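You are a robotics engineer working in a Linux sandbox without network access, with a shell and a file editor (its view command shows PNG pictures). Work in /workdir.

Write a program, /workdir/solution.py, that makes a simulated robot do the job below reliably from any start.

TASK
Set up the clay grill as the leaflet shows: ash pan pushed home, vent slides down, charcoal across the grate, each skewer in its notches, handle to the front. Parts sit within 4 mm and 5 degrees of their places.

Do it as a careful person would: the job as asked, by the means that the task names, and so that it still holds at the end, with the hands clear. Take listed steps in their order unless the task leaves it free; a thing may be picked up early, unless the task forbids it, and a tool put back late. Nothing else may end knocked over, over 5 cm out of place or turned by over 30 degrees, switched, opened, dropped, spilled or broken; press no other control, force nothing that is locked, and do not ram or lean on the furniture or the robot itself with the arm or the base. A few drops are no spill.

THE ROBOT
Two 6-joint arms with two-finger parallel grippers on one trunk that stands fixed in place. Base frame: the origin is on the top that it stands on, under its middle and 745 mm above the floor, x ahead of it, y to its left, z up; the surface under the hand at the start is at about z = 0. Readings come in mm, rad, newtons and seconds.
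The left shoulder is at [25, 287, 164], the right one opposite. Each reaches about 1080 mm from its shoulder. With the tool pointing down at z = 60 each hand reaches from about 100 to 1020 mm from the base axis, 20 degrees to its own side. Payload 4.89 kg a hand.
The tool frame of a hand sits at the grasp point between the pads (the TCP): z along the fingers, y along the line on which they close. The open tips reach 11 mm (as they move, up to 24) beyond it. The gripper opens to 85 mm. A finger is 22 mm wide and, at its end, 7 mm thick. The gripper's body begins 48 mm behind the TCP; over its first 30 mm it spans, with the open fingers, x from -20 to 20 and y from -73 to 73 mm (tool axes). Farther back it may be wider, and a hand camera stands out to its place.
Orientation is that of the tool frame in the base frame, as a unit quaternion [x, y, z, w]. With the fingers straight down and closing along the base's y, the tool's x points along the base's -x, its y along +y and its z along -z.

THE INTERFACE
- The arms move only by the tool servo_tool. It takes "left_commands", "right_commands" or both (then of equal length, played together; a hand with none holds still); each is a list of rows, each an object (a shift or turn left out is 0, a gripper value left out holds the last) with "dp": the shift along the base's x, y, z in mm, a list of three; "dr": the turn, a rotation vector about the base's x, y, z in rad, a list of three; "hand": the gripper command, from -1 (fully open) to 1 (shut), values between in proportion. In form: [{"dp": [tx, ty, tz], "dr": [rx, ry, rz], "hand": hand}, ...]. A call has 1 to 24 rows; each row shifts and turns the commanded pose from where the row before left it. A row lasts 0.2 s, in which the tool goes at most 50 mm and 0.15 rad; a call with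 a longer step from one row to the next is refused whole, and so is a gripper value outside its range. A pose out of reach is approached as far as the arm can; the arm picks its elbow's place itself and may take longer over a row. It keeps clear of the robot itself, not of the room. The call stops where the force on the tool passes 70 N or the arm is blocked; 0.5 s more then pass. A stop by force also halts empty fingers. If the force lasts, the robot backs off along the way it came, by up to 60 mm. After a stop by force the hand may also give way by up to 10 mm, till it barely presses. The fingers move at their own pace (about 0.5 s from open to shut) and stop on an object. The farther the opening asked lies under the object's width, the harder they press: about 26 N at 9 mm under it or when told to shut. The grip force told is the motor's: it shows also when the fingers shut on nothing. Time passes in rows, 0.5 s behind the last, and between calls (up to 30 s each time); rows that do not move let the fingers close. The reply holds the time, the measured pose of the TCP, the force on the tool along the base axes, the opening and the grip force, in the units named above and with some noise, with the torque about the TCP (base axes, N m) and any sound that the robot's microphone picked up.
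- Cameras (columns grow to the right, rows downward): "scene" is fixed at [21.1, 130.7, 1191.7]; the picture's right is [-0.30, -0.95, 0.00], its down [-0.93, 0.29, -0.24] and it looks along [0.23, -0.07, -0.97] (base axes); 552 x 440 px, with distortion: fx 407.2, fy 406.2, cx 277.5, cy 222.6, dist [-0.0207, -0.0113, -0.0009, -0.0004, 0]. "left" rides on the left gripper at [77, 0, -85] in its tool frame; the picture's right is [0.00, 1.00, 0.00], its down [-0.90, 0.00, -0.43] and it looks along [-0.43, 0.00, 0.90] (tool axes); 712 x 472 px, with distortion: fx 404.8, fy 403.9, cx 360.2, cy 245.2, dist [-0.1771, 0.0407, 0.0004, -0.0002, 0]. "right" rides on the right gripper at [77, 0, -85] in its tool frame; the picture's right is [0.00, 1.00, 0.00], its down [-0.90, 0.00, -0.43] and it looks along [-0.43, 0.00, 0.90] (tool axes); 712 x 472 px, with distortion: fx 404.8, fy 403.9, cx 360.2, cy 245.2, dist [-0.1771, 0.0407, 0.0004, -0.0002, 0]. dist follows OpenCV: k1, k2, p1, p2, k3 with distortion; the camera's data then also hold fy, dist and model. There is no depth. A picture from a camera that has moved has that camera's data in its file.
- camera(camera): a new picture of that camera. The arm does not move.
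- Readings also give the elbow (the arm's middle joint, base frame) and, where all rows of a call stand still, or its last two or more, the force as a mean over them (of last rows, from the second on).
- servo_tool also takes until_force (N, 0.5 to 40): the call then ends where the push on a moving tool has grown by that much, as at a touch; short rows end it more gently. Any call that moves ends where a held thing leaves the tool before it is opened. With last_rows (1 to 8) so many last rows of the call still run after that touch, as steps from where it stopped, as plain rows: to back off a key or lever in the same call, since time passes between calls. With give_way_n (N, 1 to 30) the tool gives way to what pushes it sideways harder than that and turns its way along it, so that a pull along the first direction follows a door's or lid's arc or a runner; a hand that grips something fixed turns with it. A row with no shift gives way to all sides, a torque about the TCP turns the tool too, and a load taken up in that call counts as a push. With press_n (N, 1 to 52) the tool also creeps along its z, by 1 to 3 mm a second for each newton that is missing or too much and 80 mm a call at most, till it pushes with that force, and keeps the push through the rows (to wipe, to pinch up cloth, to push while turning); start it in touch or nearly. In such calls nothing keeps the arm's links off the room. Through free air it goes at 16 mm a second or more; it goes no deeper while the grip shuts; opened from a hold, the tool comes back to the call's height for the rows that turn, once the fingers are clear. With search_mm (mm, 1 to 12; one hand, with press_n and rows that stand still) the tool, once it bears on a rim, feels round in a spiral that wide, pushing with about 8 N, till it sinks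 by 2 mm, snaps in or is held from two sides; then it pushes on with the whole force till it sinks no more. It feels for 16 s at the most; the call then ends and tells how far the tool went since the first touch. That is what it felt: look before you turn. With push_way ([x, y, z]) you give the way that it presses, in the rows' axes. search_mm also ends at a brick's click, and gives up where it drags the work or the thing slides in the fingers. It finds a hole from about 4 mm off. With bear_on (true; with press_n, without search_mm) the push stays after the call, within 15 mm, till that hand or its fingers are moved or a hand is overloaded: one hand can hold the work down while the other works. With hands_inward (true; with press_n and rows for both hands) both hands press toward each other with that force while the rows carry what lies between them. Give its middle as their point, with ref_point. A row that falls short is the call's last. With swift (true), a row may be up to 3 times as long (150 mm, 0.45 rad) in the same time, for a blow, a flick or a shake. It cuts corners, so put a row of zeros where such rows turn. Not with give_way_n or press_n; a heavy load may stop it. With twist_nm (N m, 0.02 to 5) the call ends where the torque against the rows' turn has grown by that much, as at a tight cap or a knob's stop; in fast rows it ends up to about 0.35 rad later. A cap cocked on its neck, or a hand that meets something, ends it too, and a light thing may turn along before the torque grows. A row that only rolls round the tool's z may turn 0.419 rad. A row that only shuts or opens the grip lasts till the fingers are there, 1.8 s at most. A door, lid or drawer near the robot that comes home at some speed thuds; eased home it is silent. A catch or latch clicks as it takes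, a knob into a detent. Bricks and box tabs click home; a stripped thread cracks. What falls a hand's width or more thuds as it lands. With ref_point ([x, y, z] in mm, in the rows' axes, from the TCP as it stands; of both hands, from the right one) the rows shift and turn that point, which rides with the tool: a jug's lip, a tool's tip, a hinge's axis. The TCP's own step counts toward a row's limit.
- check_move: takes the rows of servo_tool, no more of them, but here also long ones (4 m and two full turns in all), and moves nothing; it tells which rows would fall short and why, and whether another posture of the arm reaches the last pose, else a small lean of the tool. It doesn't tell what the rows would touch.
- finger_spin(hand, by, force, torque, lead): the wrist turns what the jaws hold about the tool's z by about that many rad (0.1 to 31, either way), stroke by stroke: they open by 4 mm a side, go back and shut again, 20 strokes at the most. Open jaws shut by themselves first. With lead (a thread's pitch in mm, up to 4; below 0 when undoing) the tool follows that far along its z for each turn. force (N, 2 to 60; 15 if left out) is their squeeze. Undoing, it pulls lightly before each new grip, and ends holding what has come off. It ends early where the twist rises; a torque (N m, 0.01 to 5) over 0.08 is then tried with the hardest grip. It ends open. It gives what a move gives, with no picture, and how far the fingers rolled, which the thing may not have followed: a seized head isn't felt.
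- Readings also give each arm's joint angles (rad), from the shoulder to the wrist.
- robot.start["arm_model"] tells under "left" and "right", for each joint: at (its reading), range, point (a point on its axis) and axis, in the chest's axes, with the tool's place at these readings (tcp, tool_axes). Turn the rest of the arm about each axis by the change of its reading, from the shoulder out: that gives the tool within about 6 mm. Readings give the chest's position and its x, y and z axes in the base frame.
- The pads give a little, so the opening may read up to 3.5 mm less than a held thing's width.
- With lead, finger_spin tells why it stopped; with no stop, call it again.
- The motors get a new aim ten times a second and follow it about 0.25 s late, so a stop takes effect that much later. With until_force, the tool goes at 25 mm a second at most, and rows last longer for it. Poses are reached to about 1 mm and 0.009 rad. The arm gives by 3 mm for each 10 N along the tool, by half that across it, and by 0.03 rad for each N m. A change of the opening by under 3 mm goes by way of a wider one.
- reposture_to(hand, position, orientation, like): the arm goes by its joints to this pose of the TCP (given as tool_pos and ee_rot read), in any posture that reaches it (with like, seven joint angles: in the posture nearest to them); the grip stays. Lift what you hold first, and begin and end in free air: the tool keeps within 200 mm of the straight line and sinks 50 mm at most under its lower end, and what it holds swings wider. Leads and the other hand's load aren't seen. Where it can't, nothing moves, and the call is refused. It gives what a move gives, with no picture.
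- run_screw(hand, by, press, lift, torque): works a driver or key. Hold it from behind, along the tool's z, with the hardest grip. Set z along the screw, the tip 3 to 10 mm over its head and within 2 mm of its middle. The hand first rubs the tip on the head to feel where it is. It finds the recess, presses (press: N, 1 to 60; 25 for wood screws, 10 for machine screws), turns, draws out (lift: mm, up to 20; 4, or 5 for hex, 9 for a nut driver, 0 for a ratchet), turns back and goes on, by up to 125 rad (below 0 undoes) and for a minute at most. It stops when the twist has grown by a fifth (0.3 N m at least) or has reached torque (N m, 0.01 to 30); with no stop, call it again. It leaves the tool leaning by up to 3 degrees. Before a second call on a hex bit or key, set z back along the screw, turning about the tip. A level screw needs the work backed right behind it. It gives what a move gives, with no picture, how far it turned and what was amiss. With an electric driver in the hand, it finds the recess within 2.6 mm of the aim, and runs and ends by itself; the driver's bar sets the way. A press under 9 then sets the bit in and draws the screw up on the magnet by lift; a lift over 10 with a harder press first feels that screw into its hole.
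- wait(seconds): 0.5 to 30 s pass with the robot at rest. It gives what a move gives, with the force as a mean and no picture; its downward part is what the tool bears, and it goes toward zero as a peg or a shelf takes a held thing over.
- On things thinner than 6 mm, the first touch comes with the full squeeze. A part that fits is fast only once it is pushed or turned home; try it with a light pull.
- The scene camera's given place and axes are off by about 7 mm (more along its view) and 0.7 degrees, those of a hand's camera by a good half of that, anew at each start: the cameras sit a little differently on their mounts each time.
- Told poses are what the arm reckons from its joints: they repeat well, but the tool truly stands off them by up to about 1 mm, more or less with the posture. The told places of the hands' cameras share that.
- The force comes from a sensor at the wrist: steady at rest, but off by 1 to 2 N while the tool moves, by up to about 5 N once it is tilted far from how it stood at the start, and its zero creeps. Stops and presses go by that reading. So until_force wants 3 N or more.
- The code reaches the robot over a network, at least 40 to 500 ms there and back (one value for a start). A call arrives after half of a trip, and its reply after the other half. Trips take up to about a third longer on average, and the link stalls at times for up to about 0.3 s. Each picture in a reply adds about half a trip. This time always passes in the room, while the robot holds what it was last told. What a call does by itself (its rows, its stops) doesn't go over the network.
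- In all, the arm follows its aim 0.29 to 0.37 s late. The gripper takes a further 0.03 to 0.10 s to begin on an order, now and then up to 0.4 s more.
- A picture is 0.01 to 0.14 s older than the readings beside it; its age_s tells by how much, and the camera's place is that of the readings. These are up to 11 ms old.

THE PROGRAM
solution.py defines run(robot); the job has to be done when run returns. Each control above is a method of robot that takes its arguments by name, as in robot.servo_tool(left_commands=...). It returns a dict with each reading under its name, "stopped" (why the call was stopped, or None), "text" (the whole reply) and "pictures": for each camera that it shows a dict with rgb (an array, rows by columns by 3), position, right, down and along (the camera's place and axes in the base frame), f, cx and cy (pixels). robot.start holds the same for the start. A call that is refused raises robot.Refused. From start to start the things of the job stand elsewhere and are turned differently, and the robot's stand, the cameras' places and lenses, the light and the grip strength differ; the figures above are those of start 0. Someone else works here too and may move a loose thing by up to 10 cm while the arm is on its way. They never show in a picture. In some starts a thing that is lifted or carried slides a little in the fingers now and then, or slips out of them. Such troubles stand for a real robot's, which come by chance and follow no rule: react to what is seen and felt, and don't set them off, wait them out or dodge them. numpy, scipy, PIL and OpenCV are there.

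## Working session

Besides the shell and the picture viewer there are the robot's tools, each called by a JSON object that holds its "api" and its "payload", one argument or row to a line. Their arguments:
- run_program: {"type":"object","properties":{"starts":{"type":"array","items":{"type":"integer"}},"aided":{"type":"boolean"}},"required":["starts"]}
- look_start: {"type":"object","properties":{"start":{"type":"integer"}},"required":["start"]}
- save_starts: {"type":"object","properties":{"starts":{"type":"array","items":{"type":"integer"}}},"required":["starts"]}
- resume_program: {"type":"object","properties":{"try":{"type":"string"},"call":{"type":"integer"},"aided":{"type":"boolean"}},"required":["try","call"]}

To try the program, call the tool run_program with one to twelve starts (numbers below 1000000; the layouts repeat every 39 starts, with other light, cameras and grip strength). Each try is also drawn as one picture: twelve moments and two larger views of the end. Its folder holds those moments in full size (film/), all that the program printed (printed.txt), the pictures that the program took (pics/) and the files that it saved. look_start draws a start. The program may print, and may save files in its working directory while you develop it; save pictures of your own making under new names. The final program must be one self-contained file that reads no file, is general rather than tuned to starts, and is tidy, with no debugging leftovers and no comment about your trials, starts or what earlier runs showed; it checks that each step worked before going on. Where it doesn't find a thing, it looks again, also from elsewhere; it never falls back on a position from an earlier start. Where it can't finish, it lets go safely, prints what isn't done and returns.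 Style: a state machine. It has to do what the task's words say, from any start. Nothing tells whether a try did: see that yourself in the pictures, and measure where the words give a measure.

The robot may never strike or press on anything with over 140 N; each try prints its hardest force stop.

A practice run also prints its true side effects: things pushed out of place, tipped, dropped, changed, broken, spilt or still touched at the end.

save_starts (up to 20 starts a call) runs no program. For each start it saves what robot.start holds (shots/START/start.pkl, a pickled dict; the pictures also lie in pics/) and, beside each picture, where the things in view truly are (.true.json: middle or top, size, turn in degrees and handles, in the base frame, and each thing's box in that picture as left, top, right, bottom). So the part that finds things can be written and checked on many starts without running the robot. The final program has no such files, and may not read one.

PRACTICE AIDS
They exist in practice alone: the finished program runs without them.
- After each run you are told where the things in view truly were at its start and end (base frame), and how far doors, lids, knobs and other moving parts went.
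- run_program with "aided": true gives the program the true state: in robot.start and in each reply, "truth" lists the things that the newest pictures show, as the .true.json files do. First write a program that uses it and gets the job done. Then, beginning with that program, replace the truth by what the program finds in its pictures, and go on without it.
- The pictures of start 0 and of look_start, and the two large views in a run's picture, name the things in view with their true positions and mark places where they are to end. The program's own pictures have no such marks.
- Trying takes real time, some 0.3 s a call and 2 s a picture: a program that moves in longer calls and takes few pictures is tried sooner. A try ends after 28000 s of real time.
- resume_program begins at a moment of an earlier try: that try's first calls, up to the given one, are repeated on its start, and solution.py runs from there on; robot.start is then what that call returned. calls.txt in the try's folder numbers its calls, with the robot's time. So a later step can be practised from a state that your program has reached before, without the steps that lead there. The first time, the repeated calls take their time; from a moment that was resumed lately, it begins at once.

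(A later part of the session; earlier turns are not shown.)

View /workdir/dev/a.png

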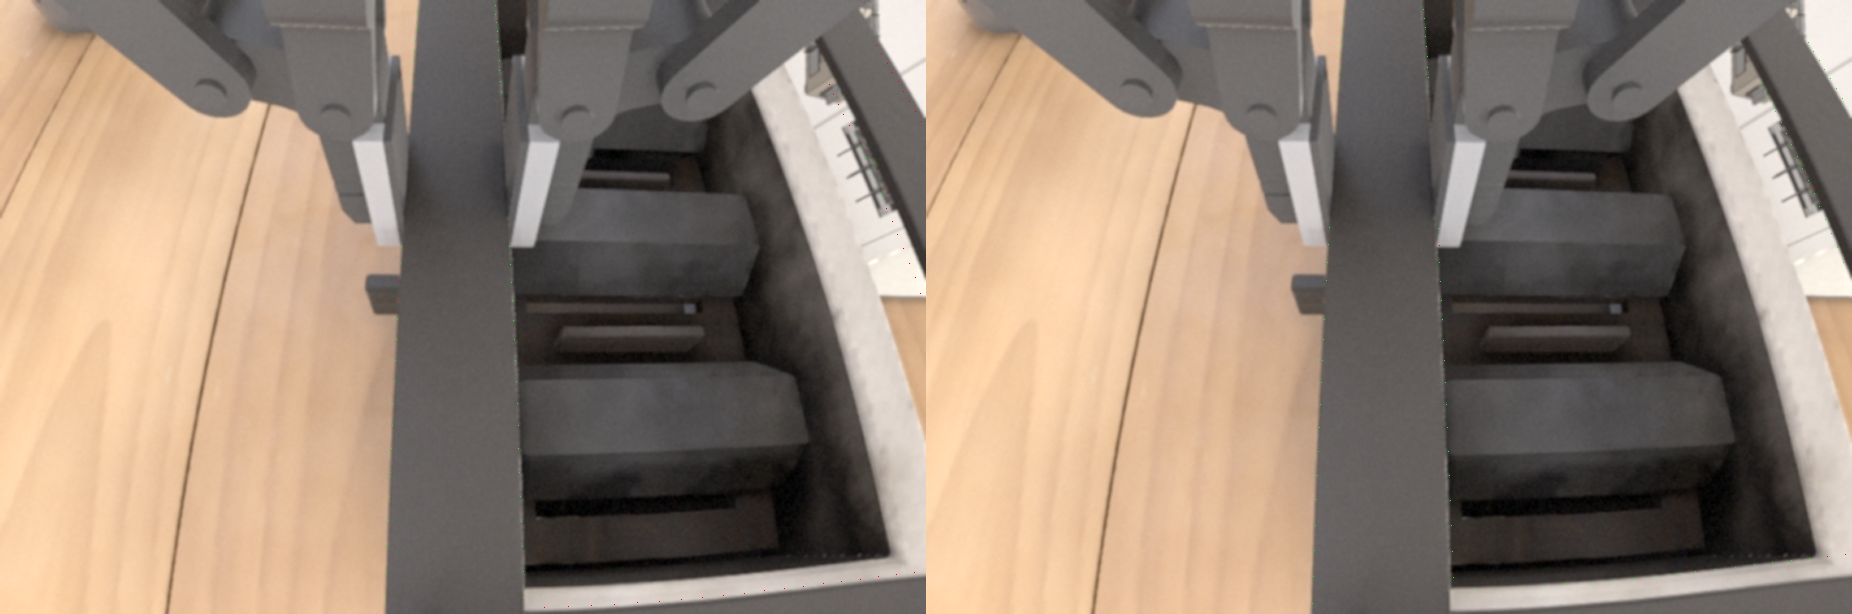

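```bash
cd /workdir; ls dev dev/src; wc -l dev/src/*; cat dev/build.sh
```

```text
dev:
a.png
b.png
base.py
build.sh
c1.py
c2.py
c3.py
cases.pkl
cases.py
charts0.pkl
charts1.pkl
d1.py
d2.py
d3.py
debug.py
dims.py
dr.py
drops.py
e1.py
e2.py
e3.py
e4.py
e5.py
e6.py
e7.py
ed.py
exp_log.py
exp_stick.py
fin.py
fitlib.py
fr.py
g1.py
grid.py
h1.py
h2.py
h3.py
h4.py
h5.py
h6.py
h7.py
h8.py
h9.py
k1.py
k2.py
l1.py
l2.py
lay.py
leafs.py
lf.py
lf0.txt
lf1.txt
lf2.py
lf3.py
lf4.py
lf5.py
lf6.py
lf_013_start4.npy
lf_014_start1.npy
lf_016_start15.npy
lf_016_start18.npy
lf_016_start5.npy
lf_017_start21.npy
lf_017_start8.npy
lf_018_start2.npy
lf_018_start35.npy
lf_018_start6.npy
lf_019_start0.npy
lf_019_start19.npy
lf_019_start3.npy
lf_019_start37.npy
lf_026_start23.npy
lf_026_start29.npy
lf_026_start32.npy
lf_026_start38.npy
lf_026_start7.npy
lf_026_start9.npy
lf_031_start10.npy
lf_031_start11.npy
lf_031_start13.npy
lf_031_start14.npy
lf_031_start16.npy
lf_031_start17.npy
lf_032_start20.npy
lf_032_start24.npy
lf_032_start25.npy
lf_032_start26.npy
lf_032_start27.npy
lf_032_start28.npy
lf_033_start31.npy
lf_033_start33.npy
lf_033_start36.npy
lf_033_start52.npy
lf_033_start56.npy
lf_033_start63.npy
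lf_034_start43.npy
lf_035_start39.npy
lf_035_start44.npy
lf_035_start46.npy
lf_035_start58.npy
lf_038_start47.npy
lf_038_start48.npy
lf_038_start49.npy
lf_038_start77.npy
lf_038_start80.npy
lf_039_start116.npy
lf_039_start78.npy
lf_039_start79.npy
lf_039_start81.npy
lf_039_start82.npy
lf_039_start83.npy
lf_039_start84.npy
lf_039_start85.npy
lf_039_start86.npy
lf_039_start87.npy
lf_039_start88.npy
lf_039_start89.npy
lf_046_start100.npy
lf_046_start101.npy
lf_046_start90.npy
lf_046_start91.npy
lf_046_start92.npy
lf_046_start93.npy
lf_046_start94.npy
lf_046_start95.npy
lf_046_start96.npy
lf_046_start97.npy
lf_046_start98.npy
lf_046_start99.npy
lf_050_start102.npy
lf_050_start103.npy
lf_050_start104.npy
lf_050_start105.npy
lf_050_start106.npy
lf_050_start107.npy
lf_050_start108.npy
lf_050_start109.npy
lf_050_start110.npy
lf_050_start111.npy
lf_050_start112.npy
lf_050_start113.npy
lg.py
lg2.py
m1.png
m1.py
misplace.py
misplace2.py
mont.py
mounts0.pkl
mounts1.pkl
mv.py
mv2.py
n1.py
n2.py
n2_a.pkl
n2_b.pkl
n2_c.pkl
n2_d.pkl
n2_e.pkl
n2_old.pkl
n3.py
n4.py
n5.py
n6.py
o1.py
o1.txt
o2.txt
only.py
ortho.py
p1.py
p2.py
p2.txt
p3.py
p4.py
p4a.txt
p4b.txt
par5.pkl
pl.py
q1.py
q2.py
r1.py
r2.py
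r3.py
rect.py
rlib.py
s1.py
s1.txt
s2.py
s2.txt
s3.py
s4.py
sim.py
sim0.txt
sim1.txt
slidetest.py
sol.py
solution_clean_050.py
src
src_018
src_019
src_026
src_033
src_037
src_040
src_050
src_053
suspect.py
t1.py
t2.py
t29.py
t3.py
t38.py
t_self.py
top.py
unused.py
v1.py
v2.py
v3.py
v4.py
v5.py
v6.py
v7.py
v8.py
v9.py
var_a.py
var_b.py
var_base.py
var_c.py
var_weak.py
vlib.py
w1.py
w1a.pkl
w1b.pkl
w2.py
w3.py
w4.py
w4a.txt
w4b.txt
w5.py
w6.py

dev/src:
10_geometry.py
20_shapes.py
30_arm.py
40_hand.py
50_vision.py
60_workshop.py
62_plan.py
70_job.py
   197 dev/src/10_geometry.py
   193 dev/src/20_shapes.py
   151 dev/src/30_arm.py
   238 dev/src/40_hand.py
   453 dev/src/50_vision.py
   174 dev/src/60_workshop.py
   342 dev/src/62_plan.py
   528 dev/src/70_job.py
  2276 total
#!/bin/bash
# usage: build.sh [extra files]  -> solution.py (and dev/sol.py for offline import)
cd /workdir
cat dev/src/*.py > dev/sol.py
cat dev/src/*.py "$@" > solution.py
python3 -m py_compile solution.py
```

```bash
cd /workdir; cat dev/src/62_plan.py
```

```text
# -------------------------------------------------------------------------------- grips and goals

Grip = namedtuple("Grip", "tool width opening release cost lifts", defaults=(True,))
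Goal = namedtuple("Goal", "name shape place entries seen_from push short on nudge",
                  defaults=(None, 5.0, 3.5, None, 0.0))
Plan = namedtuple("Plan", "cost thing hand grip goal poses")
STANDOFF, LIFT = 70.0, 22.0
SIDESTEPS = [(0, 0)] + [far * turn(Z, way * math.pi / 4)[:2, 0] for far in (12, 28) for way in range(8)]


def grips_at(shape, tip, yaw, pitches, width, best=0, cost=0.0, roll=0, spare=(22, 10)):
    """Grips whose lowest finger corner is at a point; the pitch turns them about the closing line.

    With yaw 0 they close along y, the camera on the side of -x, and a pitch above 0 leans the
    hand toward +x. A grip costs more the less the camera sees of the part in it.
    """
    grips, release = [], width + (3.6 if shape is LOG else 5)
    for pitch, extra in itertools.product(pitches, spare):
        lean, opening = pitch * DEG, min(width + extra, FULL_GAP)
        corner = 4 + 7 * (math.cos(lean) + abs(math.sin(lean)))
        tool = (shift(*tip) @ turn(Z, yaw * DEG) @ turn(X, roll * DEG) @ shift(z=corner) @ turn(Y, lean)
                @ DOWN @ shift(z=11 - tip_reach(width)))
        if shape.solid.gap(moved_balls(tool, hand_balls(opening))) > 1.5:
            price = cost + abs(pitch - best) / 10 + 2 * (extra != spare[0])
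            grips += [Grip(spin @ tool, width, opening, release, price) for spin in shape.turns]
    return grips


def slide_grips():
    """Grips on the tab, by which the slide can go in, and others, by which it can be set elsewhere or upright."""
    grips = []
    for z, cost in ((8, 0), (19, 2)):
        grips += grips_at(SLIDE, (7, 0, z), 0, (-15, -8, 0, 7, 13, 20, 30, 35), 10, 12, cost, spare=(18, 10))
        grips += grips_at(SLIDE, (7, 0, z), 180, (-30, -20, -10, 0, 8, 15), 10, -15, cost + 3, spare=(18, 10))
    for yaw, way in ((0, 1), (180, -1)):
        steep = way * np.array([45, 60, 75, 90])
        grips += grips_at(SLIDE, (4, 0, 14), yaw, steep, 10, cost=4, spare=(14,))
        grips += grips_at(SLIDE, (-13.5, 0, 17), yaw, -steep, 50, cost=6, spare=(14,))
    for y, yaw in itertools.product((-18, 18), (-90, 90)):
        grips += grips_at(SLIDE, (-13.5, y, 22), yaw, (0, 20, -20, *steep, *-steep), 3, cost=6, spare=(14,))
    return grips


def skewer_grips(shape):
    """Grips across two pieces of the food, which is soft; the thin stick can only be taken with the full squeeze."""
    depths = (4 - shape.height, 0), (-5, 1), (-2.5, 4)
    return [grip for y, yaw, (z, cost) in itertools.product((-13, 13), (-90, 90), depths)
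            for grip in grips_at(shape, (0, y, z), yaw, (-45, -30, -15, 0, 15, 30, 45), 2 * shape.height,
                                 cost=cost + 2 * (y * yaw < 0), spare=(16, 9))]


GRIPS = {
    PAN: grips_at(PAN, (0, -62, 3), -90, (-10, 0, 10, 18, 22, 26, 30, 35, 40), 7.6, best=30)
    + grips_at(PAN, (0, -62, 3), 90, (-30, -22, -15, -8, 0, 10), 7.6, best=-20, cost=3),
    SLIDE: slide_grips(),
    GRATE: grips_at(GRATE, (0, 0, 8), 90, (-50, -40, -30, -20, -10, 0, 10, 20, 30, 40, 50), 70, spare=(15,)),
    LOG: grips_at(LOG, (0, 0, -7.5), 90, (-20, -10, 0, 10, 20, 30), 41)
    + grips_at(LOG, (0, 0, -13), 90, (-45, -30, -15, 0, 15, 30, 45), 41)
    + grips_at(LOG, (0, 0, -3.5), 90, (0,), 41, cost=12, spare=(22, 6))
    + [grip for roll in (-30, 30)
       for grip in grips_at(LOG, (0, 0, -1), 90, (-20, 0, 20), 35.6, cost=3, roll=roll, spare=(10,))],
    FRAME: [grip for side in (-1, 1)
            for grip in grips_at(FRAME, (-24 * side, -60.5, 3.5), 90 - 90 * side, (0,), 22)],
    BAR: [grip for x, cost in ((-22, 0), (22, 1), (-44, 3), (44, 4))
          for grip in grips_at(BAR, (x, 0, 2.5), 0, (-20, 0, 12, 24, 34), 12, 5, cost, spare=(18, 10))],
    **{shape: skewer_grips(shape) for shape in SKEWERS},
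}

# Between the grate's rib and the rim only the fingertips reach a log: enough to slide it, not to lift it.
DRAGS = {LOG: [grip._replace(lifts=False) for roll in (0, -3, 3, -6, 6) for tip, cost in ((-2, 0), (-1, 4))
               for grip in grips_at(LOG, (0, 0, tip), 90, (0,), 41, cost=cost, roll=roll, spare=(7,))]}

# The shut fingers beside the leaflet's left or right edge, half way up.
PUSH_GAP = 10.0
PUSHES = {side: grips_at(LEAFLET, (side * (223.5 + PUSH_GAP), -1, 125), 90, (-35, -25, -15), 0, spare=(0,))
          for side in (-1, 1)}


# A toppled slide that the hand can't set quite upright is let go tipped, but so that it falls onto its foot.
TIPS = {SLIDE: [shift(z=7) @ turn(axis, 18 * DEG) for axis in (X, -X, Y, -Y)]}


def from_above(height):
    return [[shift(z=height), shift()]]


def slide_goal(name, side):
    entries = [[shift(8 * side, 0, 54), shift(z=46), shift()]]
    return Goal(name, SLIDE, standing(140.5 * side, 0, (1 - side) * math.pi / 2, 30), entries, (120 * side, 0, 200))


def log_goal(name, side):
    """An outer log is let down tipped a little about its inner edge, which keeps the knuckles off the rim.

    It is let go wide of its place and then nudged there, or the opening finger would shove the grate by its rib.
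    """
    edge = shift(55.7 * side, 0, 64)
    tipped = shift(3 * side) @ edge @ turn(Y, -3.5 * DEG * side) @ inverse(edge)
    return Goal(name, LOG, shift(66 * side, 0, 81.8), [[shift(z=70) @ tipped, tipped]], (-66 * side or 70, 0, 200),
                short=8, nudge=-4.5 * side)


def pan_entry(side):
    """The slot is hardly wider than the pan: one corner goes in first and rests on its wall, then the other."""
    corner = (72, -8, 5), (72, 7, 5), (77, 7, 5), (77, 8, 0)
    return [*(standing(side * x, depth - 67.5, side * yaw * DEG, 5) @ shift(-75 * side, -47.3)
              for x, depth, yaw in corner), shift(0, -95, 5), shift(0, -25, 2), shift(z=1.5)]


# The leaflet's steps in order. Places are in the grill's frame: x to the right from its front, y back.
GOALS = [
    Goal("ash pan", PAN, shift(0, -24.7, 26), [pan_entry(-1), pan_entry(1)], (0, -120, 200), push=6),
    slide_goal("right vent slide", 1),
    slide_goal("left vent slide", -1),
    Goal("grate", GRATE, shift(z=58), from_above(74), (60, 25, 220)),
    log_goal("left log", -1),
    log_goal("right log", 1),
    log_goal("middle log", 0),
    Goal("rim frame", FRAME, shift(z=103), from_above(30), (70, 90, 220), short=10.3),
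    *(Goal(name + " bar", BAR, shift(0, y, 119), from_above(28), (0, -2 * y, 200), short=5.5, on="rim frame")
      for name, y in (("back", 55), ("front", -55))),
    *(Goal(shape.name, shape, shift(x, 0, 130), from_above(30), (-1.6 * x or 100, 0, 190), push=3.5, short=5)
      for shape, x in zip(SKEWERS, (-66, 0, 66))),
]

# Where nothing loose may stand while a part goes in, in the grill's frame.
LANES = {PAN: box(92, (-250, -68), (22, 130)), SLIDE: doubled(box((125, 178), 40, (24, 130)))}


def entry_poses(goal, base):
    """The part's poses from the first point of its entry to its place."""
    return [base @ step @ goal.place for step in goal.entries[0]]


def fits(gap, grip):
    """Whether the fingers' gap is that of a grip on its thing."""
    return max(grip.width - 3.5, 1) < gap < grip.width + 2


def backed(tool, distance=STANDOFF):
    return tool @ shift(z=-distance)


def lift_off(arm, solid, thing, grip):
    """The tool poses on which a thing comes clear: straight up or, under an overhang, aside first; or None."""
    tool, skin = thing.pose @ grip.tool, moved_balls(thing.pose, thing.shape.skin)
    space = Space(arm, solid, None, [grip.width], moved_balls(inverse(tool), skin))
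    best, most = None, -2.5
    for x, y in SIDESTEPS:
        rise = next((z for z in np.arange(LIFT, 120, 10) if solid.gap(moved_balls(shift(x, y, z), skin)) > 8), LIFT)
        way = [step @ tool for step in (shift(z=4), shift(x, y, 4), shift(x, y, rise))]
        room = space.least(stepwise(way, 4), most)
        if room > most + 0.5:
            best, most = way, room
        if most > 2:
            break
    return best


def pick_room(arm, solid, thing, grip):
    """The free room of a grip on a thing, and the tool poses that belong to it."""
    tool = thing.pose @ grip.tool
    poses = [tool, backed(tool, 15), backed(tool, 40), shift(z=LIFT) @ tool, backed(tool)]
    room = Space(arm, solid, None, (grip.width, grip.opening)).least(poses[:4])
    if room > 0:
        room = min(room, Space(arm, solid + thing.solid(), None, (FULL_GAP,)).clearance(poses[4]))
    return room, poses


def place_room(arm, solid, loose, grip, goal, base):
    """The free room for a grip on the way into a goal; the part itself only minds loose things."""
    parts = entry_poses(goal, base)
    parts[-1] = shift(z=goal.short - 1 if goal.name and goal.short > 5 else 0) @ parts[-1]
    way = stepwise(parts, 35)[::-1]
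    poses = [part @ grip.tool for part in way] + [backed(parts[-1] @ grip.tool)]
    room = Space(arm, solid, None, (grip.width, grip.release)).least(poses, -3.0)
    return min(room, *(loose.gap(moved_balls(part, goal.shape.balls)) for part in way)), poses


def crowding(room):
    """The cost of having little room."""
    return 12 / (1 + room)


class Planner:
    """Chooses the part, the hand and the grip for a goal, or a move that makes it possible."""

    def __init__(self, shop):
        self.shop = shop
        self.failures = Counter()

    def shun(self, plan):
        """Makes a grip that has failed dearer."""
        self.failures[plan.hand, id(plan.grip)] += 1

    def grips(self, shape, choice=GRIPS):
        """Each hand with each grip on a shape, and what that costs in itself."""
        return [(grip.cost + 3 * self.failures[hand, id(grip)], hand, grip)
                for hand, grip in itertools.product(self.shop.hands, choice.get(shape, ()))]

    def bother(self, hand, poses):
        """The cost of keeping the other arm clear while a hand goes through some poses; None where it can't be."""
        joints = next(self.shop.parks(self.shop.other(hand), [poses[0], *poses[-2:]]), None)
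        return None if joints is None else 4 * (joints[0] > PARKS[0][0])

    def takes(self, thing, grips, *without):
        """Those of some grips by which a thing can be taken where it stands, with their poses."""
        solid = self.shop.room(thing, *without)
        for cost, hand, grip in grips:
            room, poses = pick_room(hand.arm, solid, thing, grip)
            if room > 1.5 and (bother := self.bother(hand, poses)) is not None:
                blind = solid.crossed(moved(poses[2], CAMERA_MOUNT[:3, 3]), poses[0][None, :3, 3])[0]
                yield cost + crowding(room) + bother + 3 * blind, hand, grip, poses

    def puts(self, thing, hand, grip, goal, *without):
        """The ways in which a grip can bring a thing to a goal: cost, turned goal and poses."""
        shop = self.shop
        solid, base = shop.room(thing, *without), shop.base(goal)
        loose = MAST + union(other.solid() for other in shop.loose() if other not in (thing, *without))
        for spin, entry in itertools.product(thing.shape.turns, goal.entries):
            turned = goal._replace(place=goal.place @ spin, entries=[entry])
            room, poses = place_room(hand.arm, solid, loose, grip, turned, base)
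            if room > 0.5 and (bother := self.bother(hand, poses)) is not None:
                yield crowding(room) + bother, turned, poses

    def plans(self, thing, takes, goal):
        for cost, hand, grip, first in takes:
            for more, turned, second in self.puts(thing, hand, grip, goal):
                swing = np.abs(hand.arm.solve(first[0]) - hand.arm.solve(second[0])).max()
                yield Plan(cost + more + swing / 4, thing, hand, grip, turned, first)

    def cheapest(self, plans):
        """The cheapest plan for which there is a way to carry the thing."""
        for plan in sorted(plans, key=lambda plan: plan.cost)[:12]:
            arm, solid = plan.hand.arm, self.shop.room(plan.thing)
            load = moved_balls(inverse(plan.grip.tool), plan.thing.shape.balls)
            hover = entry_poses(plan.goal, self.shop.base(plan.goal))[0] @ plan.grip.tool
            if self.shop.in_slot(plan.thing):
                return plan
            lift = lift_off(arm, solid, plan.thing, plan.grip)
            if lift and Space(arm, solid, None, [plan.grip.width], load).route(lift[-1], hover):
                return plan
        return None

    def direct(self, things, goal):
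        return self.cheapest(plan for thing in things
                             for plan in self.plans(thing, self.takes(thing, self.grips(thing.shape)), goal))

    def drag(self, thing, goal):
        """A plan that slides a thing the last bit to its place."""
        goal = goal._replace(entries=from_above(0), short=0, nudge=0)
        plans = [plan for plan in self.plans(thing, self.takes(thing, self.grips(thing.shape, DRAGS)), goal)
                 if apart(thing.pose, self.shop.base(goal) @ plan.goal.place)[1] < 20 * DEG]
        return min(plans, key=lambda plan: plan.cost, default=None)

    def spots(self, thing, near):
        """Goals on free places of the table, the nearest first."""
        shop, shape = self.shop, thing.shape
        lanes = union(lane for part, lane in LANES.items() if part is not shape and shop.loose(part))
        taken = (shop.solid(thing) + union(dish.solid() for dish in shop.all(DISH)) + MAST + shop.unknown
                 + lanes.at(shop.grill.pose))
        (x0, y0), (x1, y1) = (200, shop.extent[0, 1]), shop.extent[1] - (60, 0)
        points = itertools.product(np.arange(x0, x1, 40), np.arange(y0, y1, 40))
        for x, y in sorted(points, key=lambda point: math.dist(point, near[:2])):
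            for yaw in np.arange(0, 360 // len(shape.turns), 30) * DEG:
                pose = standing(x, y, yaw, shape.height)
                balls = moved_balls(pose, shape.balls)
                inside = ((balls[:, :2] > (x0, y0)) & (balls[:, :2] < (x1, y1))).all()
                if inside and taken.gap(balls) > 20:
                    tips = [pose @ tip @ inverse(pose) for tip in TIPS.get(shape, ()) if thing.pose[2, 2] < 0.7]
                    yield Goal(None, shape, pose, [[shift(z=25) @ way, way] for way in (shift(), *tips)], short=10)

    def detour(self, thing, takes, goal=None):
        """A plan that sets a thing down where it is out of the way, or from where it can go to a goal."""
        takes = sorted(takes, key=lambda take: take[0])
        seating = sorted((cost + more, hand.name, id(grip), hand, grip)
                         for cost, hand, grip in (self.grips(thing.shape) if goal else ())
                         for more, *_ in self.puts(thing, hand, grip, goal))
        seating = [(cost, hand, grip) for cost, _, _, hand, grip in seating]
        if not takes or goal and not seating:
            return None
        found = []
        for spot in self.spots(thing, thing.pose[:3, 3]):
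            later = next(self.takes(Placed(thing.shape, spot.place), seating or self.grips(thing.shape), thing), None)
            plan = later and next(self.plans(thing, takes, spot), None)
            if plan:
                found.append(plan._replace(cost=plan.cost + later[0]))
            if len(found) == 25:
                break
        return self.cheapest(found)

    def blockers(self, thing, goal):
        """The loose things without which a thing could be taken and brought to its goal."""
        shop, grips = self.shop, self.grips(thing.shape)
        others = [other for other in shop.loose() if other is not thing and other.shape in GRIPS]
        places = thing.pose[:3, 3], entry_poses(goal, shop.grill.pose)[0][:3, 3]
        others.sort(key=lambda other: min(math.dist(other.pose[:3, 3], place) for place in places))

        def works(without):
            return any(self.takes(thing, grips, *without)) and any(
                any(self.puts(thing, hand, grip, goal, *without)) for _, hand, grip in grips)

        if not works(others):
            return []
        for other in others[::-1]:
            if works([each for each in others if each is not other]):
                others.remove(other)
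        return others

    def push_needed(self):
        """The side from which the leaflet has to be pushed to leave the ash pan's lane, and how far."""
        grill, leaflet = self.shop.grill, self.shop.leaflet
        side = math.copysign(1, moved(inverse(leaflet.pose), grill.pose[:3, 3])[0])
        lane = LANES[PAN].at(inverse(leaflet.pose) @ grill.pose)
        return side, next((far for far in range(0, 60, 3)
                           if lane.gap(moved_balls(shift(-side * far), LEAFLET.balls)) > 0), 60)

    def next_move(self, goal):
        """The plan that brings a goal nearer: straight in, by way of a new grip, or after clearing the way."""
        things = self.shop.loose(goal.shape)
        places = [(self.shop.grill.pose @ each.place)[:2, 3] for each in GOALS if each.shape is goal.shape]
        things = [thing for thing in things
                  if any(math.dist(thing.pose[:2, 3], place) < 70 for place in places)] or things
        plan = self.direct(things, goal)
        for thing in things:
            plan = plan or self.detour(thing, self.takes(thing, self.grips(thing.shape)), goal)
        for thing in things:
            for other in () if plan else self.blockers(thing, goal):
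                plan = plan or self.detour(other, self.takes(other, self.grips(other.shape)))
        return plan

    def set_down(self, plan):
        """A plan that brings the thing in the hand to a free place on the table."""
        hand, thing = plan.hand, plan.thing
        grip = plan.grip._replace(tool=inverse(hand.load.pose))
        for spot in self.spots(thing, hand.pose[:3, 3]):
            for _, goal, poses in self.puts(thing, hand, grip, spot):
                if self.shop.space(hand, PARKS[1]).route(hand.aim, poses[-2]):
                    return plan._replace(goal=goal)
        return None
```

```bash
cd /workdir; cat dev/src/70_job.py
```

```text
# ------------------------------------------------------------------------------ the state machine

PARTS = Counter([FRAME, PAN, GRATE, LOG, LOG, LOG, BAR, BAR, DISH, *SKEWERS, SLIDE, SLIDE])
WHOLE_TABLE = (0, 820), (-880, 680)
SURVEY = [(520, 30), (230, 30), (230, 330), (520, 330)], [(520, -570), (230, -570), (230, -270), (520, -270)]
ALL_ROUND = (0, 0, 420), (-100, 0, 320), (50, 87, 320), (50, -87, 320)
ASLANT = -0.6, 0.6
HELD_FAST = np.array([0.8, 0.5, 0.2, 0.15 * DEG, 0.25 * DEG, 0.4 * DEG])
HELD_SLID = np.array([3.5, 0.8, 3.5, 0.4 * DEG, 4.5 * DEG, 1.0 * DEG])
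SLIPS = [turn(Y, tip * DEG) @ shift(z=sink) for tip in (0, -9, 9, -20, 20) for sink in (0, 7)]
JOLTS = [shift(x, y, z) for x, y in ((0, 0), (8, 0), (-8, 0), (0, 8), (0, -8)) for z in (0, 9)]
MISTAKES = [turn(Z, math.pi), shift(20), shift(-20), shift(y=24), shift(y=-24)]
PROBES = (0, 0), (0, 0), (1.3, 0), (-1.3, 0), (0, 1.3), (0, -1.3)
LONGEST_PUSH = 42.0
PATIENCE = 30


def around(point, reach):
    return (point[0] - reach, point[0] + reach), (point[1] - reach, point[1] + reach)


class Job:
    """Each state is a method that does one thing, checks it and returns the next state."""

    def __init__(self, robot):
        self.robot = robot
        self.shop = Workshop(robot)
        self.planner = Planner(self.shop)
        self.views, self.leads, self.suspects, self.lookouts, self.disproved = [], [], [], [], []
        self.plan, self.tries, self.setbacks, self.pushed = None, 0, 0, 0.0
        self.rejected, self.doubts = Counter(), []
        self.surveyed = self.reviewed = False

    def run(self):
        state = self.survey
        while state:
            try:
                state = state()
            except (Setback, self.robot.Refused) as trouble:
                print("Setback:", trouble)
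                self.setbacks += 1
                if self.setbacks > PATIENCE + 3:
                    break
                state = self.recover
        undone = [goal.name for goal in GOALS if goal.name not in self.shop.seated or goal.name in self.doubts]
        print("Not done: " + ", ".join(undone) if undone else "The grill is set up.")

    # ---- getting to know the table

    def survey(self):
        """Pictures the whole table from above, and after a setback from another height."""
        shop, height = self.shop, (480, 560, 520)[self.setbacks % 3]
        self.views = [view for hand, spots in zip(shop.hands, SURVEY) for spot in spots
                      for view in shop.look_down(hand, *spot, height)]
        if not all(self.views_of(hand) for hand in shop.hands):
            raise Setback("a hand finds no way over the table")
        return self.find_grill

    def views_of(self, hand):
        return [view for view in self.views if view.mount is hand.mount]

    def find_grill(self):
        """Finds the two tall things, so that the hands can come lower."""
        shop = self.shop
        for hand in shop.hands:
            calibrate_by_pads(self.views_of(hand))
        shop.things = []
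        area = WHOLE_TABLE
        for shape in (GRILL, LEAFLET):
            found = likely_places(self.views, shape, area, shop.solid(), 1)
            if not found:
                raise Setback(f"the {shape.name} is not to be seen")
            shop.things.append(Placed(shape, found[0][1]))
            x, y = found[0][1][:2, 3]
            area = (x - 150, x + 450), (y - 550, y + 600)
        shop.grill, shop.leaflet = shop.things
        shop.fence()
        return self.calibrate

    def calibrate(self):
        """Learns how each camera sits on its hand, from close views of the grill's rim."""
        shop, views = self.shop, list(self.views)
        for hand in shop.hands[::-1]:
            top, close = shop.grill.pose[:3, 3] + 115 * Z, []
            for heading, height in ((-1.3, 240), (0, 190), (1.3, 240)):
                way = np.array([math.cos(heading), math.sin(heading), 0])
                poses = [station(top - 40 * way + (height + more) * Z, top + 45 * way, heading) for more in (0, 60)]
                close += shop.look_from(hand, poses)
            if calibrate_by_grill(self.views_of(hand) + close, shop.grill) < 0.7:
                raise Setback("the grill is not where it was seen")
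            views += close
        if locate(views, shop.leaflet, shop.grill.solid(), spread_of(4, 1.2)).share < 0.25:
            raise Setback("the leaflet is not where it was seen")
        return self.find_front

    def find_front(self):
        """Tells the grill's front from its back by the seal over the slot."""
        shop, grill = self.shop, self.shop.grill
        if grill.pose[0, 1] < 0:
            grill.pose = grill.pose @ turn(Z, math.pi)
        front = front_shown(self.views, grill.pose)
        for far in (130, 190):
            if front is None:
                views = shop.look_near(moved(grill.pose, SEAL), [260 * Z - far * grill.pose[:3, 1]])
                front = front_shown(views, grill.pose)
        if front is None:
            raise Setback("the grill's near side is not to be seen")
        if not front:
            grill.pose = grill.pose @ turn(Z, math.pi)
        return self.find_parts

    def missing(self):
        return PARTS - Counter(thing.shape for thing in self.shop.things)

    def search(self, views, area):
        """Adds those of the missing parts to what is known that some views show standing in an area."""
        shop, middle = self.shop, self.shop.grill.pose[1, 3]
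        area = np.clip(area, [[0], [middle - 640]], [[850], [middle + 600]])
        for shape, count in self.missing().items() if views else ():
            for thing in find_standing(views, shape, area, shop.solid(), count, shop.ground):
                if all(apart(thing.pose, old.pose)[0] > 12 for old in self.disproved if old.shape is shape):
                    shop.things.append(thing)

    def plan_sweep(self):
        """Lists the spots from above which the cameras see all of the table, ever more closely."""
        middle = self.shop.grill.pose[1, 3]
        self.lookouts = [(hand, x, middle + hand.arm.side * far, height)
                         for height in (480, 400, 330) for hand in self.shop.hands
                         for far in np.arange(0.3 * height, 560, 0.6 * height)
                         for x in np.arange(220, 700, 0.55 * height)]

    def find_parts(self):
        """Looks for the parts in the survey's views, together and one by one."""
        self.search(self.views, around(self.shop.grill.pose[:2, 3], 700))
        for view in self.views:
            self.search([view], around(view.eye(), 300))
        self.surveyed = True
        self.plan_sweep()
        return self.take_stock

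    def take_stock(self):
        """Where a part is missing, looks first where it was lost and then all over the table."""
        self.leads = [lead for lead in self.leads if lead.shape in self.missing()]
        if self.leads:
            return self.inspect
        if self.suspects:
            return self.second_look
        if self.lookouts and set(self.missing()) - {DISH}:
            return self.sweep
        self.shop.fence()
        return self.choose

    def sweep(self):
        for view in self.shop.look_down(*self.lookouts.pop(0)):
            self.search([view], around(view.eye(), 300))
        return self.take_stock

    def lose(self, thing):
        if thing in self.shop.things:
            self.shop.remove(thing)
        self.leads.append(thing)
        self.plan_sweep()

    def inspect(self):
        """Looks from all round at the place where a part was lost, and at what it may have struck."""
        shop, lead = self.shop, self.leads.pop()
        spot = lead.pose[:3, 3] * (1, 1, 0)
        views, area = shop.look_near(spot, ALL_ROUND), around(spot, 220)
        shop.follow_grill(views, 2)
        self.recheck(views, spot)
        self.search(views, area)
        for shape in self.missing() if views else ():
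            shop.things += self.hunt(views, shape, area, lead)
        return self.take_stock

    def hunt(self, views, shape, area, lead):
        """A part that has toppled, lies on others or is stuck on its way in, as a list of one or none."""
        shop = self.shop
        solid, bed = shop.solid(), shop.bed()
        seeds = [pose for level in (0, 64, 118) for _, pose in likely_places(views, shape, area, solid, 3, level, 0.3)]
        seeds += [standing(*lead.pose[:2, 3], yaw_of(lead.pose)), *tumbles(views, shape, area, solid)]
        fallen = [settled(shape, seed, bed) for seed in seeds]
        stuck = [pose for goal in GOALS if goal.shape is shape and goal.name not in shop.seated
                 for pose in stepwise(entry_poses(goal, shop.base(goal)), 10)]
        found = [*fits_from(views, shape, fallen, solid, shop.room()),
                 *fits_from(views, shape, stuck, solid, shop.room(shop.grill, *shop.all(FRAME)))]
        found.sort(key=lambda pair: pair[0] * (1 if at_rest(pair[1], bed) else 0.6))
        return [thing for _, thing in found[-1:]]

    def recheck(self, views, spot):
        """Measures the loose parts near a spot anew, and the seated ones."""
        shop = self.shop
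        for thing in shop.loose(*GRIPS):
            if thing.solid().distance(spot[None])[0] < 150:
                self.measure(views, thing, shop.solid(thing), 2.5)
        self.audit(views, GOALS)

    def audit(self, views, goals):
        """Notes those of some goals whose seated parts seem out of place."""
        for goal in goals:
            if goal.name in self.shop.seated and goal.name not in self.doubts:
                pose, (share, seen), flaw = self.reassess(views, goal)
                if seen > 8 and (flaw if share > 0.6 else not self.shop.covered(goal)):
                    self.suspects.append((goal, pose))

    def reassess(self, views, goal):
        """Where some views show a seated part: its pose, the support for that and what is wrong with it."""
        thing = self.shop.seated[goal.name]
        copy = Placed(thing.shape, thing.pose)
        fit = self.gauge(views, copy, self.shop.solid(thing))
        return copy.pose, fit, self.flaw(copy, goal, 2.2 if self.shop.covered(goal) else 1.2)

    def second_look(self):
        """Looks closely at a seated part that seemed out of place; it counts as loose if that is borne out."""
        shop, (goal, seemed) = self.shop, self.suspects.pop(0)
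        thing = shop.seated.get(goal.name)
        if thing:
            views = shop.look_into(goal, ASLANT)
            shop.follow_grill(views, 2)
            pose, (share, seen), flaw = self.reassess(views, goal)
            if seen > 30 and share < 0.45:
                self.lose(thing)
            elif flaw and share > SURE + 0.1 * shop.covered(goal) and apart(pose, seemed)[0] < 3:
                print("Moved:", flaw)
                thing.pose = pose
                shop.unseat(thing)
        return self.take_stock

    # ---- putting one part in its place

    def choose(self):
        """Plans the next move toward the leaflet's first open step."""
        shop = self.shop
        goal = next((goal for goal in GOALS if goal.name not in shop.seated), None)
        if goal is None:
            return self.finish if self.reviewed else self.review
        if goal.shape is PAN and self.pushed < LONGEST_PUSH and self.planner.push_needed()[1]:
            return self.make_room
        place = (shop.base(goal) @ goal.place)[:3, 3]
        almost = [thing for thing in shop.loose(goal.shape) if math.dist(thing.pose[:3, 3], place) < 12]
        if almost and not self.flaw(almost[0], goal):
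            shop.seated[goal.name] = almost[0]
            return self.choose
        self.plan, self.tries, self.reviewed = None, 0, False
        if not almost or self.rejected[goal.name] <= 3:
            self.plan = almost and self.planner.drag(almost[0], goal) or self.planner.next_move(goal)
        if self.plan:
            return self.approach
        if almost:
            shop.seated[goal.name] = almost[0]
            self.doubts.append(goal.name)
            return self.choose
        print(f"There is no way to bring the {goal.name} to its place." if shop.loose(goal.shape)
              else f"The {goal.name} is not to be seen.")
        return self.finish

    def make_room(self):
        """Pushes the leaflet a little to the side, where it stands in the ash pan's way."""
        shop, leaflet = self.shop, self.shop.leaflet
        side, far = self.planner.push_needed()
        far = min(far + 4, LONGEST_PUSH - self.pushed)
        self.pushed += far
        edge = moved(leaflet.pose, (side * 210, 0, 130))
        hands = sorted(shop.hands, key=lambda hand: math.dist(hand.arm.base, edge))
        for hand, push in itertools.product(hands, PUSHES[side]):
            start, end = (leaflet.pose @ shift(-side * way) @ push.tool for way in (0, PUSH_GAP + far))
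            if Space(hand.arm, shop.room(leaflet), None, [0]).least([start, end]) < 5:
                continue
            if shop.reach(hand, shift(z=80) @ start, [start, end]):
                hand.set_gap(0)
                hand.feel_to([start], 15, "the leaflet's edge")
                hand.follow([end], step=3, until_force=8)
                leaflet.pose = leaflet.pose @ shift(-side * max(0, apart(start, hand.pose)[0] - PUSH_GAP))
                hand.move([start, shift(z=80) @ start], step=15)
                hand.set_gap(FULL_GAP)
                views = shop.look_near(edge, [leaflet.pose[:3, :3] @ (0, far, 300) for far in (-60, -200)])
                locate(views, leaflet, shop.solid(leaflet), spread_of(3, 2))
                break
        return self.choose

    def measure(self, views, thing, solid, sideways):
        """Fits a loose thing anew. Where the newest view doesn't bear it out, it is lost."""
        tilted = thing.pose[2, 2] < 0.9999
        near, far = (spread_of(way, way * (40 / thing.shape.radius + 0.12), 0.3 + tilted, tilted)
                     for way in (sideways, 4))
        refit(views, thing, solid, near, far, [thing.pose @ mistake for mistake in MISTAKES])
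        share, seen = support(views[-1:], thing, solid)
        if seen > 20 and share < 0.55:
            self.disproved.append(thing)
            self.lose(thing)
        return thing in self.shop.things

    def approach(self):
        """Brings the hand before the thing and measures it anew, from afar and from close by."""
        shop, (_, thing, hand, grip, _, poses) = self.shop, self.plan
        hand.set_gap(FULL_GAP)
        if not any(shop.reach(hand, backed(thing.pose @ grip.tool, distance), poses)
                   for distance in (STANDOFF + 0.7 * thing.shape.radius, STANDOFF)):
            raise Setback(f"there is no way to the {thing.shape.name}")
        views = [shop.look(hand)]
        self.confirm(views, 2.5)
        hand.set_gap(grip.opening)
        hand.move([backed(thing.pose @ grip.tool, 34)])
        self.confirm(views + [shop.look(hand)], 1.25)
        return self.grip if grip.lifts else self.drag

    def confirm(self, views, sideways):
        """Makes sure that the thing to be taken stands as the plan has it."""
        _, thing, _, grip, _, poses = self.plan
        seen = self.measure(views, thing, self.shop.solid(thing), sideways)
        distance, angle = apart(thing.pose @ grip.tool, poses[0])
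        if not seen or distance > 10 or angle > 12 * DEG:
            raise Setback(f"the {thing.shape.name} is not where it was seen")

    def grip(self):
        """Takes hold of the thing and lifts it clear."""
        shop, (_, thing, hand, grip, *_) = self.shop, self.plan
        tool = thing.pose @ grip.tool
        lift = lift_off(hand.arm, shop.room(thing), thing, grip)
        if not lift and not shop.in_slot(thing):
            raise Setback(f"the {thing.shape.name} lies under something")
        hand.feel_to([backed(tool, 28), tool], 5, "the " + thing.shape.name)
        if thing.shape in SKEWERS:
            hand.pinch(grip.width)
        else:
            hand.set_gap(0)
        if not hand.holds() or not fits(hand.gap, grip):
            self.lose(thing)
            raise Setback(f"the fingers read {hand.gap} mm on the {thing.shape.name}")
        hand.load, hand.held_gap = Placed(thing.shape, inverse(hand.aim) @ thing.pose, held=True), hand.gap
        shop.remove(thing)
        if shop.in_slot(thing):
            self.withdraw()
        else:
            hand.move(lift, step=10)
        return self.carry

    def drag(self):
        """Takes the part lightly between the fingertips and slides it to its place."""
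        shop, (_, thing, hand, grip, goal, _) = self.shop, self.plan
        tool = thing.pose @ grip.tool
        hand.feel_to([backed(tool, 28), tool], 5, "the " + thing.shape.name)
        hand.set_gap(grip.width - 3)
        hand.follow([shop.base(goal) @ goal.place @ grip.tool], step=1.5, spin=0.03, until_force=6)
        shop.remove(thing)
        return self.release

    def entry(self):
        """The tool poses that take the held part along its entry."""
        hand, goal = self.plan.hand, self.plan.goal
        return [pose @ inverse(hand.load.pose) for pose in entry_poses(goal, self.shop.base(goal))]

    def withdraw(self):
        """Takes the held part back along its entry, from where it has got to."""
        hand, entry = self.plan.hand, self.entry()
        way = stepwise(entry, 6)[:-1]
        passed = np.argmin([apart(pose, hand.pose)[0] for pose in way])
        hand.move(way[:max(passed, 1)][::-1], step=12)

    def carry(self):
        if not self.shop.reach(self.plan.hand, self.entry()[0], self.entry()):
            raise Setback(f"there is no way to carry the {self.plan.goal.shape.name}")
        return self.align if self.plan.goal.name else self.seat

    def align(self):
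        """Measures the part in the hand and the grill under it, until the part stands true before its entry."""
        shop, (_, thing, hand, grip, goal, _) = self.shop, self.plan
        views = []
        for _ in range(3):
            views.append(shop.look(hand))
            believed = hand.load.pose
            starts = [slip @ believed for slip in SLIPS]
            share = refit(views, hand.load, shop.solid(), HELD_FAST, HELD_SLID, starts).share
            if share < 0.48 or abs(hand.gap - hand.held_gap) > 1.5:
                hand.load.pose = believed
                raise Setback(f"the {thing.shape.name} is no longer held as it was taken")
            shop.follow_grill(views[-1:], 0.6, hand.load.solid().at(hand.pose))
            held = grip._replace(tool=inverse(hand.load.pose))
            if place_room(hand.arm, shop.room(), MAST, held, goal, shop.base(goal))[0] < -3:
                raise Setback(f"the {thing.shape.name} has slid too far in the fingers")
            distance, angle = apart(hand.aim, self.entry()[0])
            hand.move(self.entry()[:1], step=8, spin=0.05)
            if distance < 2.5 and angle < 2 * DEG:
                break
        return self.seat

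    def seat(self):
        """Moves the part along its entry until it meets something, which should be its place.

        The move ends sooner where the fingers' knuckles would shove the grill.
        """
        shop, (_, thing, hand, grip, goal, _) = self.shop, self.plan
        probe = shift(*shop.base(goal)[:3, :2] @ PROBES[self.tries])
        *way, home = [probe @ pose for pose in self.entry()]
        inward = unit(home[:3, 3] - way[-1][:3, 3])
        near, beyond = (shift(*depth * inward) @ home for depth in (-goal.short - 6, 3.5 if goal.name else 12))
        end = next((pose for pose in straight(beyond, near, 0.5)
                    if shop.grill.solid().gap(moved_balls(pose, bulk_of(hand_balls(grip.width)))) > 1.2), near)
        if not hand.follow([*way, near], step=4, until_force=goal.push):
            hand.follow([end], step=1.5, until_force=goal.push)
        if not hand.holds():
            raise Setback(f"the {thing.shape.name} has left the fingers")
        short = (home[:3, 3] - hand.pose[:3, 3]) @ inward
        if short < goal.short or not goal.name:
            return self.release
        self.tries += 1
        self.withdraw()
        if self.tries == len(PROBES):
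            raise Setback(f"the {thing.shape.name} stays {short:.0f} mm short of its place")
        return self.align

    def release(self):
        """Lets go of the part and draws the hand back."""
        shop, (_, thing, hand, grip, goal, _) = self.shop, self.plan
        thing.pose = shop.base(goal) @ goal.place
        hand.load = None
        shop.things.append(thing)
        hand.set_gap(grip.release)
        if goal.nudge:
            hand.move([shift(*goal.nudge * shop.grill.pose[:3, 0]) @ hand.aim], step=1.5)
        hand.move([backed(hand.aim, 25)], step=8)
        hand.move([backed(hand.aim, STANDOFF - 25)])
        hand.set_gap(FULL_GAP)
        return self.verify if goal.name else self.sight_grill

    def verify(self):
        """Looks from two sides, in doubt from four, whether the part sits in its place; else it counts as loose."""
        shop, (_, thing, hand, _, goal, _) = self.shop, self.plan
        views = [shop.look(hand)]
        for ways in ([0], ASLANT):
            views += shop.look_into(goal, ways)
            grill = shop.follow_grill(views, 3)
            thing.pose = shop.base(goal) @ goal.place
            seen = (grill.seen < 60 or grill.share > 0.5) and self.gauge(views, thing, shop.solid(thing)).share > 0.5
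            if seen and not self.flaw(thing, goal):
                self.audit(views, [other for other in GOALS if other.shape is goal.shape is LOG])
                shop.seated[goal.name] = thing
                return self.take_stock
        if not seen:
            self.lose(thing)
            raise Setback(f"the {goal.name} is not seen in its place")
        self.rejected[goal.name] += 1
        raise Setback(self.flaw(thing, goal))

    def gauge(self, views, thing, solid):
        """Fits a part that should sit where it is believed to, but may stand proud or askew."""
        starts = [jolt @ thing.pose for jolt in JOLTS]
        return refit(views, thing, solid, spread_of(1.2, 1, 0.5, 0.2), spread_of(3, 3, 3, 2), starts)

    def flaw(self, thing, goal, lenience=1.0):
        """How far a part is off its place, in words; None where it sits well. It can't sink into its seat."""
        place = self.shop.base(goal) @ goal.place
        step, spin = min((difference(place, thing.pose @ spin) for spin in thing.shape.turns),
                         key=lambda pair: np.linalg.norm(pair[1]))
        angle = np.linalg.norm(spin) / DEG
        if max(math.hypot(*step[:2]) / 3.2, step[2] / 3.5, -step[2] / 6, angle / 4.5) > lenience:
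            return f"the {goal.name} lies {np.linalg.norm(step):.0f} mm and {angle:.0f} degrees off its place"
        return None

    def review(self):
        """Looks over the finished grill once more."""
        shop = self.shop
        spot = shop.grill.pose[:3, 3] + 60 * Z
        views = shop.look_near(spot, ALL_ROUND[1:])
        shop.follow_grill(views, 2)
        self.recheck(views, spot)
        self.reviewed = True
        return self.take_stock

    # ---- after a setback

    def recover(self):
        """Sets down what a hand still holds, or frees the hand and looks again."""
        shop = self.shop
        reply = self.robot.wait(seconds=1)
        for hand in shop.hands:
            hand.read(reply)
            hand.aim = hand.pose
        if self.plan:
            self.planner.shun(self.plan)
            hand = self.plan.hand
            if hand.load and hand.holds():
                plan = self.planner.set_down(self.plan) if self.setbacks < PATIENCE else None
                self.plan, self.tries = plan or self.plan, 0
                return self.carry if plan else self.let_go
        return self.free_hand

    def let_go(self):
        """Lowers what a hand holds until it rests on something."""
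        hand = self.plan.hand
        lowest = moved(hand.pose @ hand.load.pose, hand.load.shape.balls[:, :3])[:, 2].min()
        hand.follow([shift(z=-lowest - 3) @ hand.aim], step=4, until_force=4)
        return self.free_hand

    def free_hand(self):
        """Opens the working hand and draws it back from the things."""
        if self.plan:
            (_, thing, hand, grip, *_), self.plan = self.plan, None
            if hand.load:
                thing.pose, hand.load = hand.pose @ hand.load.pose, None
                self.lose(thing)
            if hand.gap < grip.release:
                hand.set_gap(grip.release)
            if self.shop.space(hand).clearance(backed(hand.aim)) > self.shop.space(hand).clearance(hand.aim):
                hand.follow([backed(hand.aim)], step=15)
            hand.set_gap(FULL_GAP)
        if self.setbacks >= PATIENCE:
            return self.finish
        return self.sight_grill if self.surveyed else self.survey

    def sight_grill(self):
        """Makes sure of the grill's place, for it may have been shifted."""
        shop = self.shop
        views = shop.look_near(shop.grill.pose[:3, 3], [(0, 0, 420)])
        shop.follow_grill(views, 3, far=105)
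        return self.take_stock

    def finish(self):
        """Takes both hands out of the way."""
        for hand in self.shop.hands:
            self.shop.retire(hand)
        return None


def run(robot):
    Job(robot).run()
```

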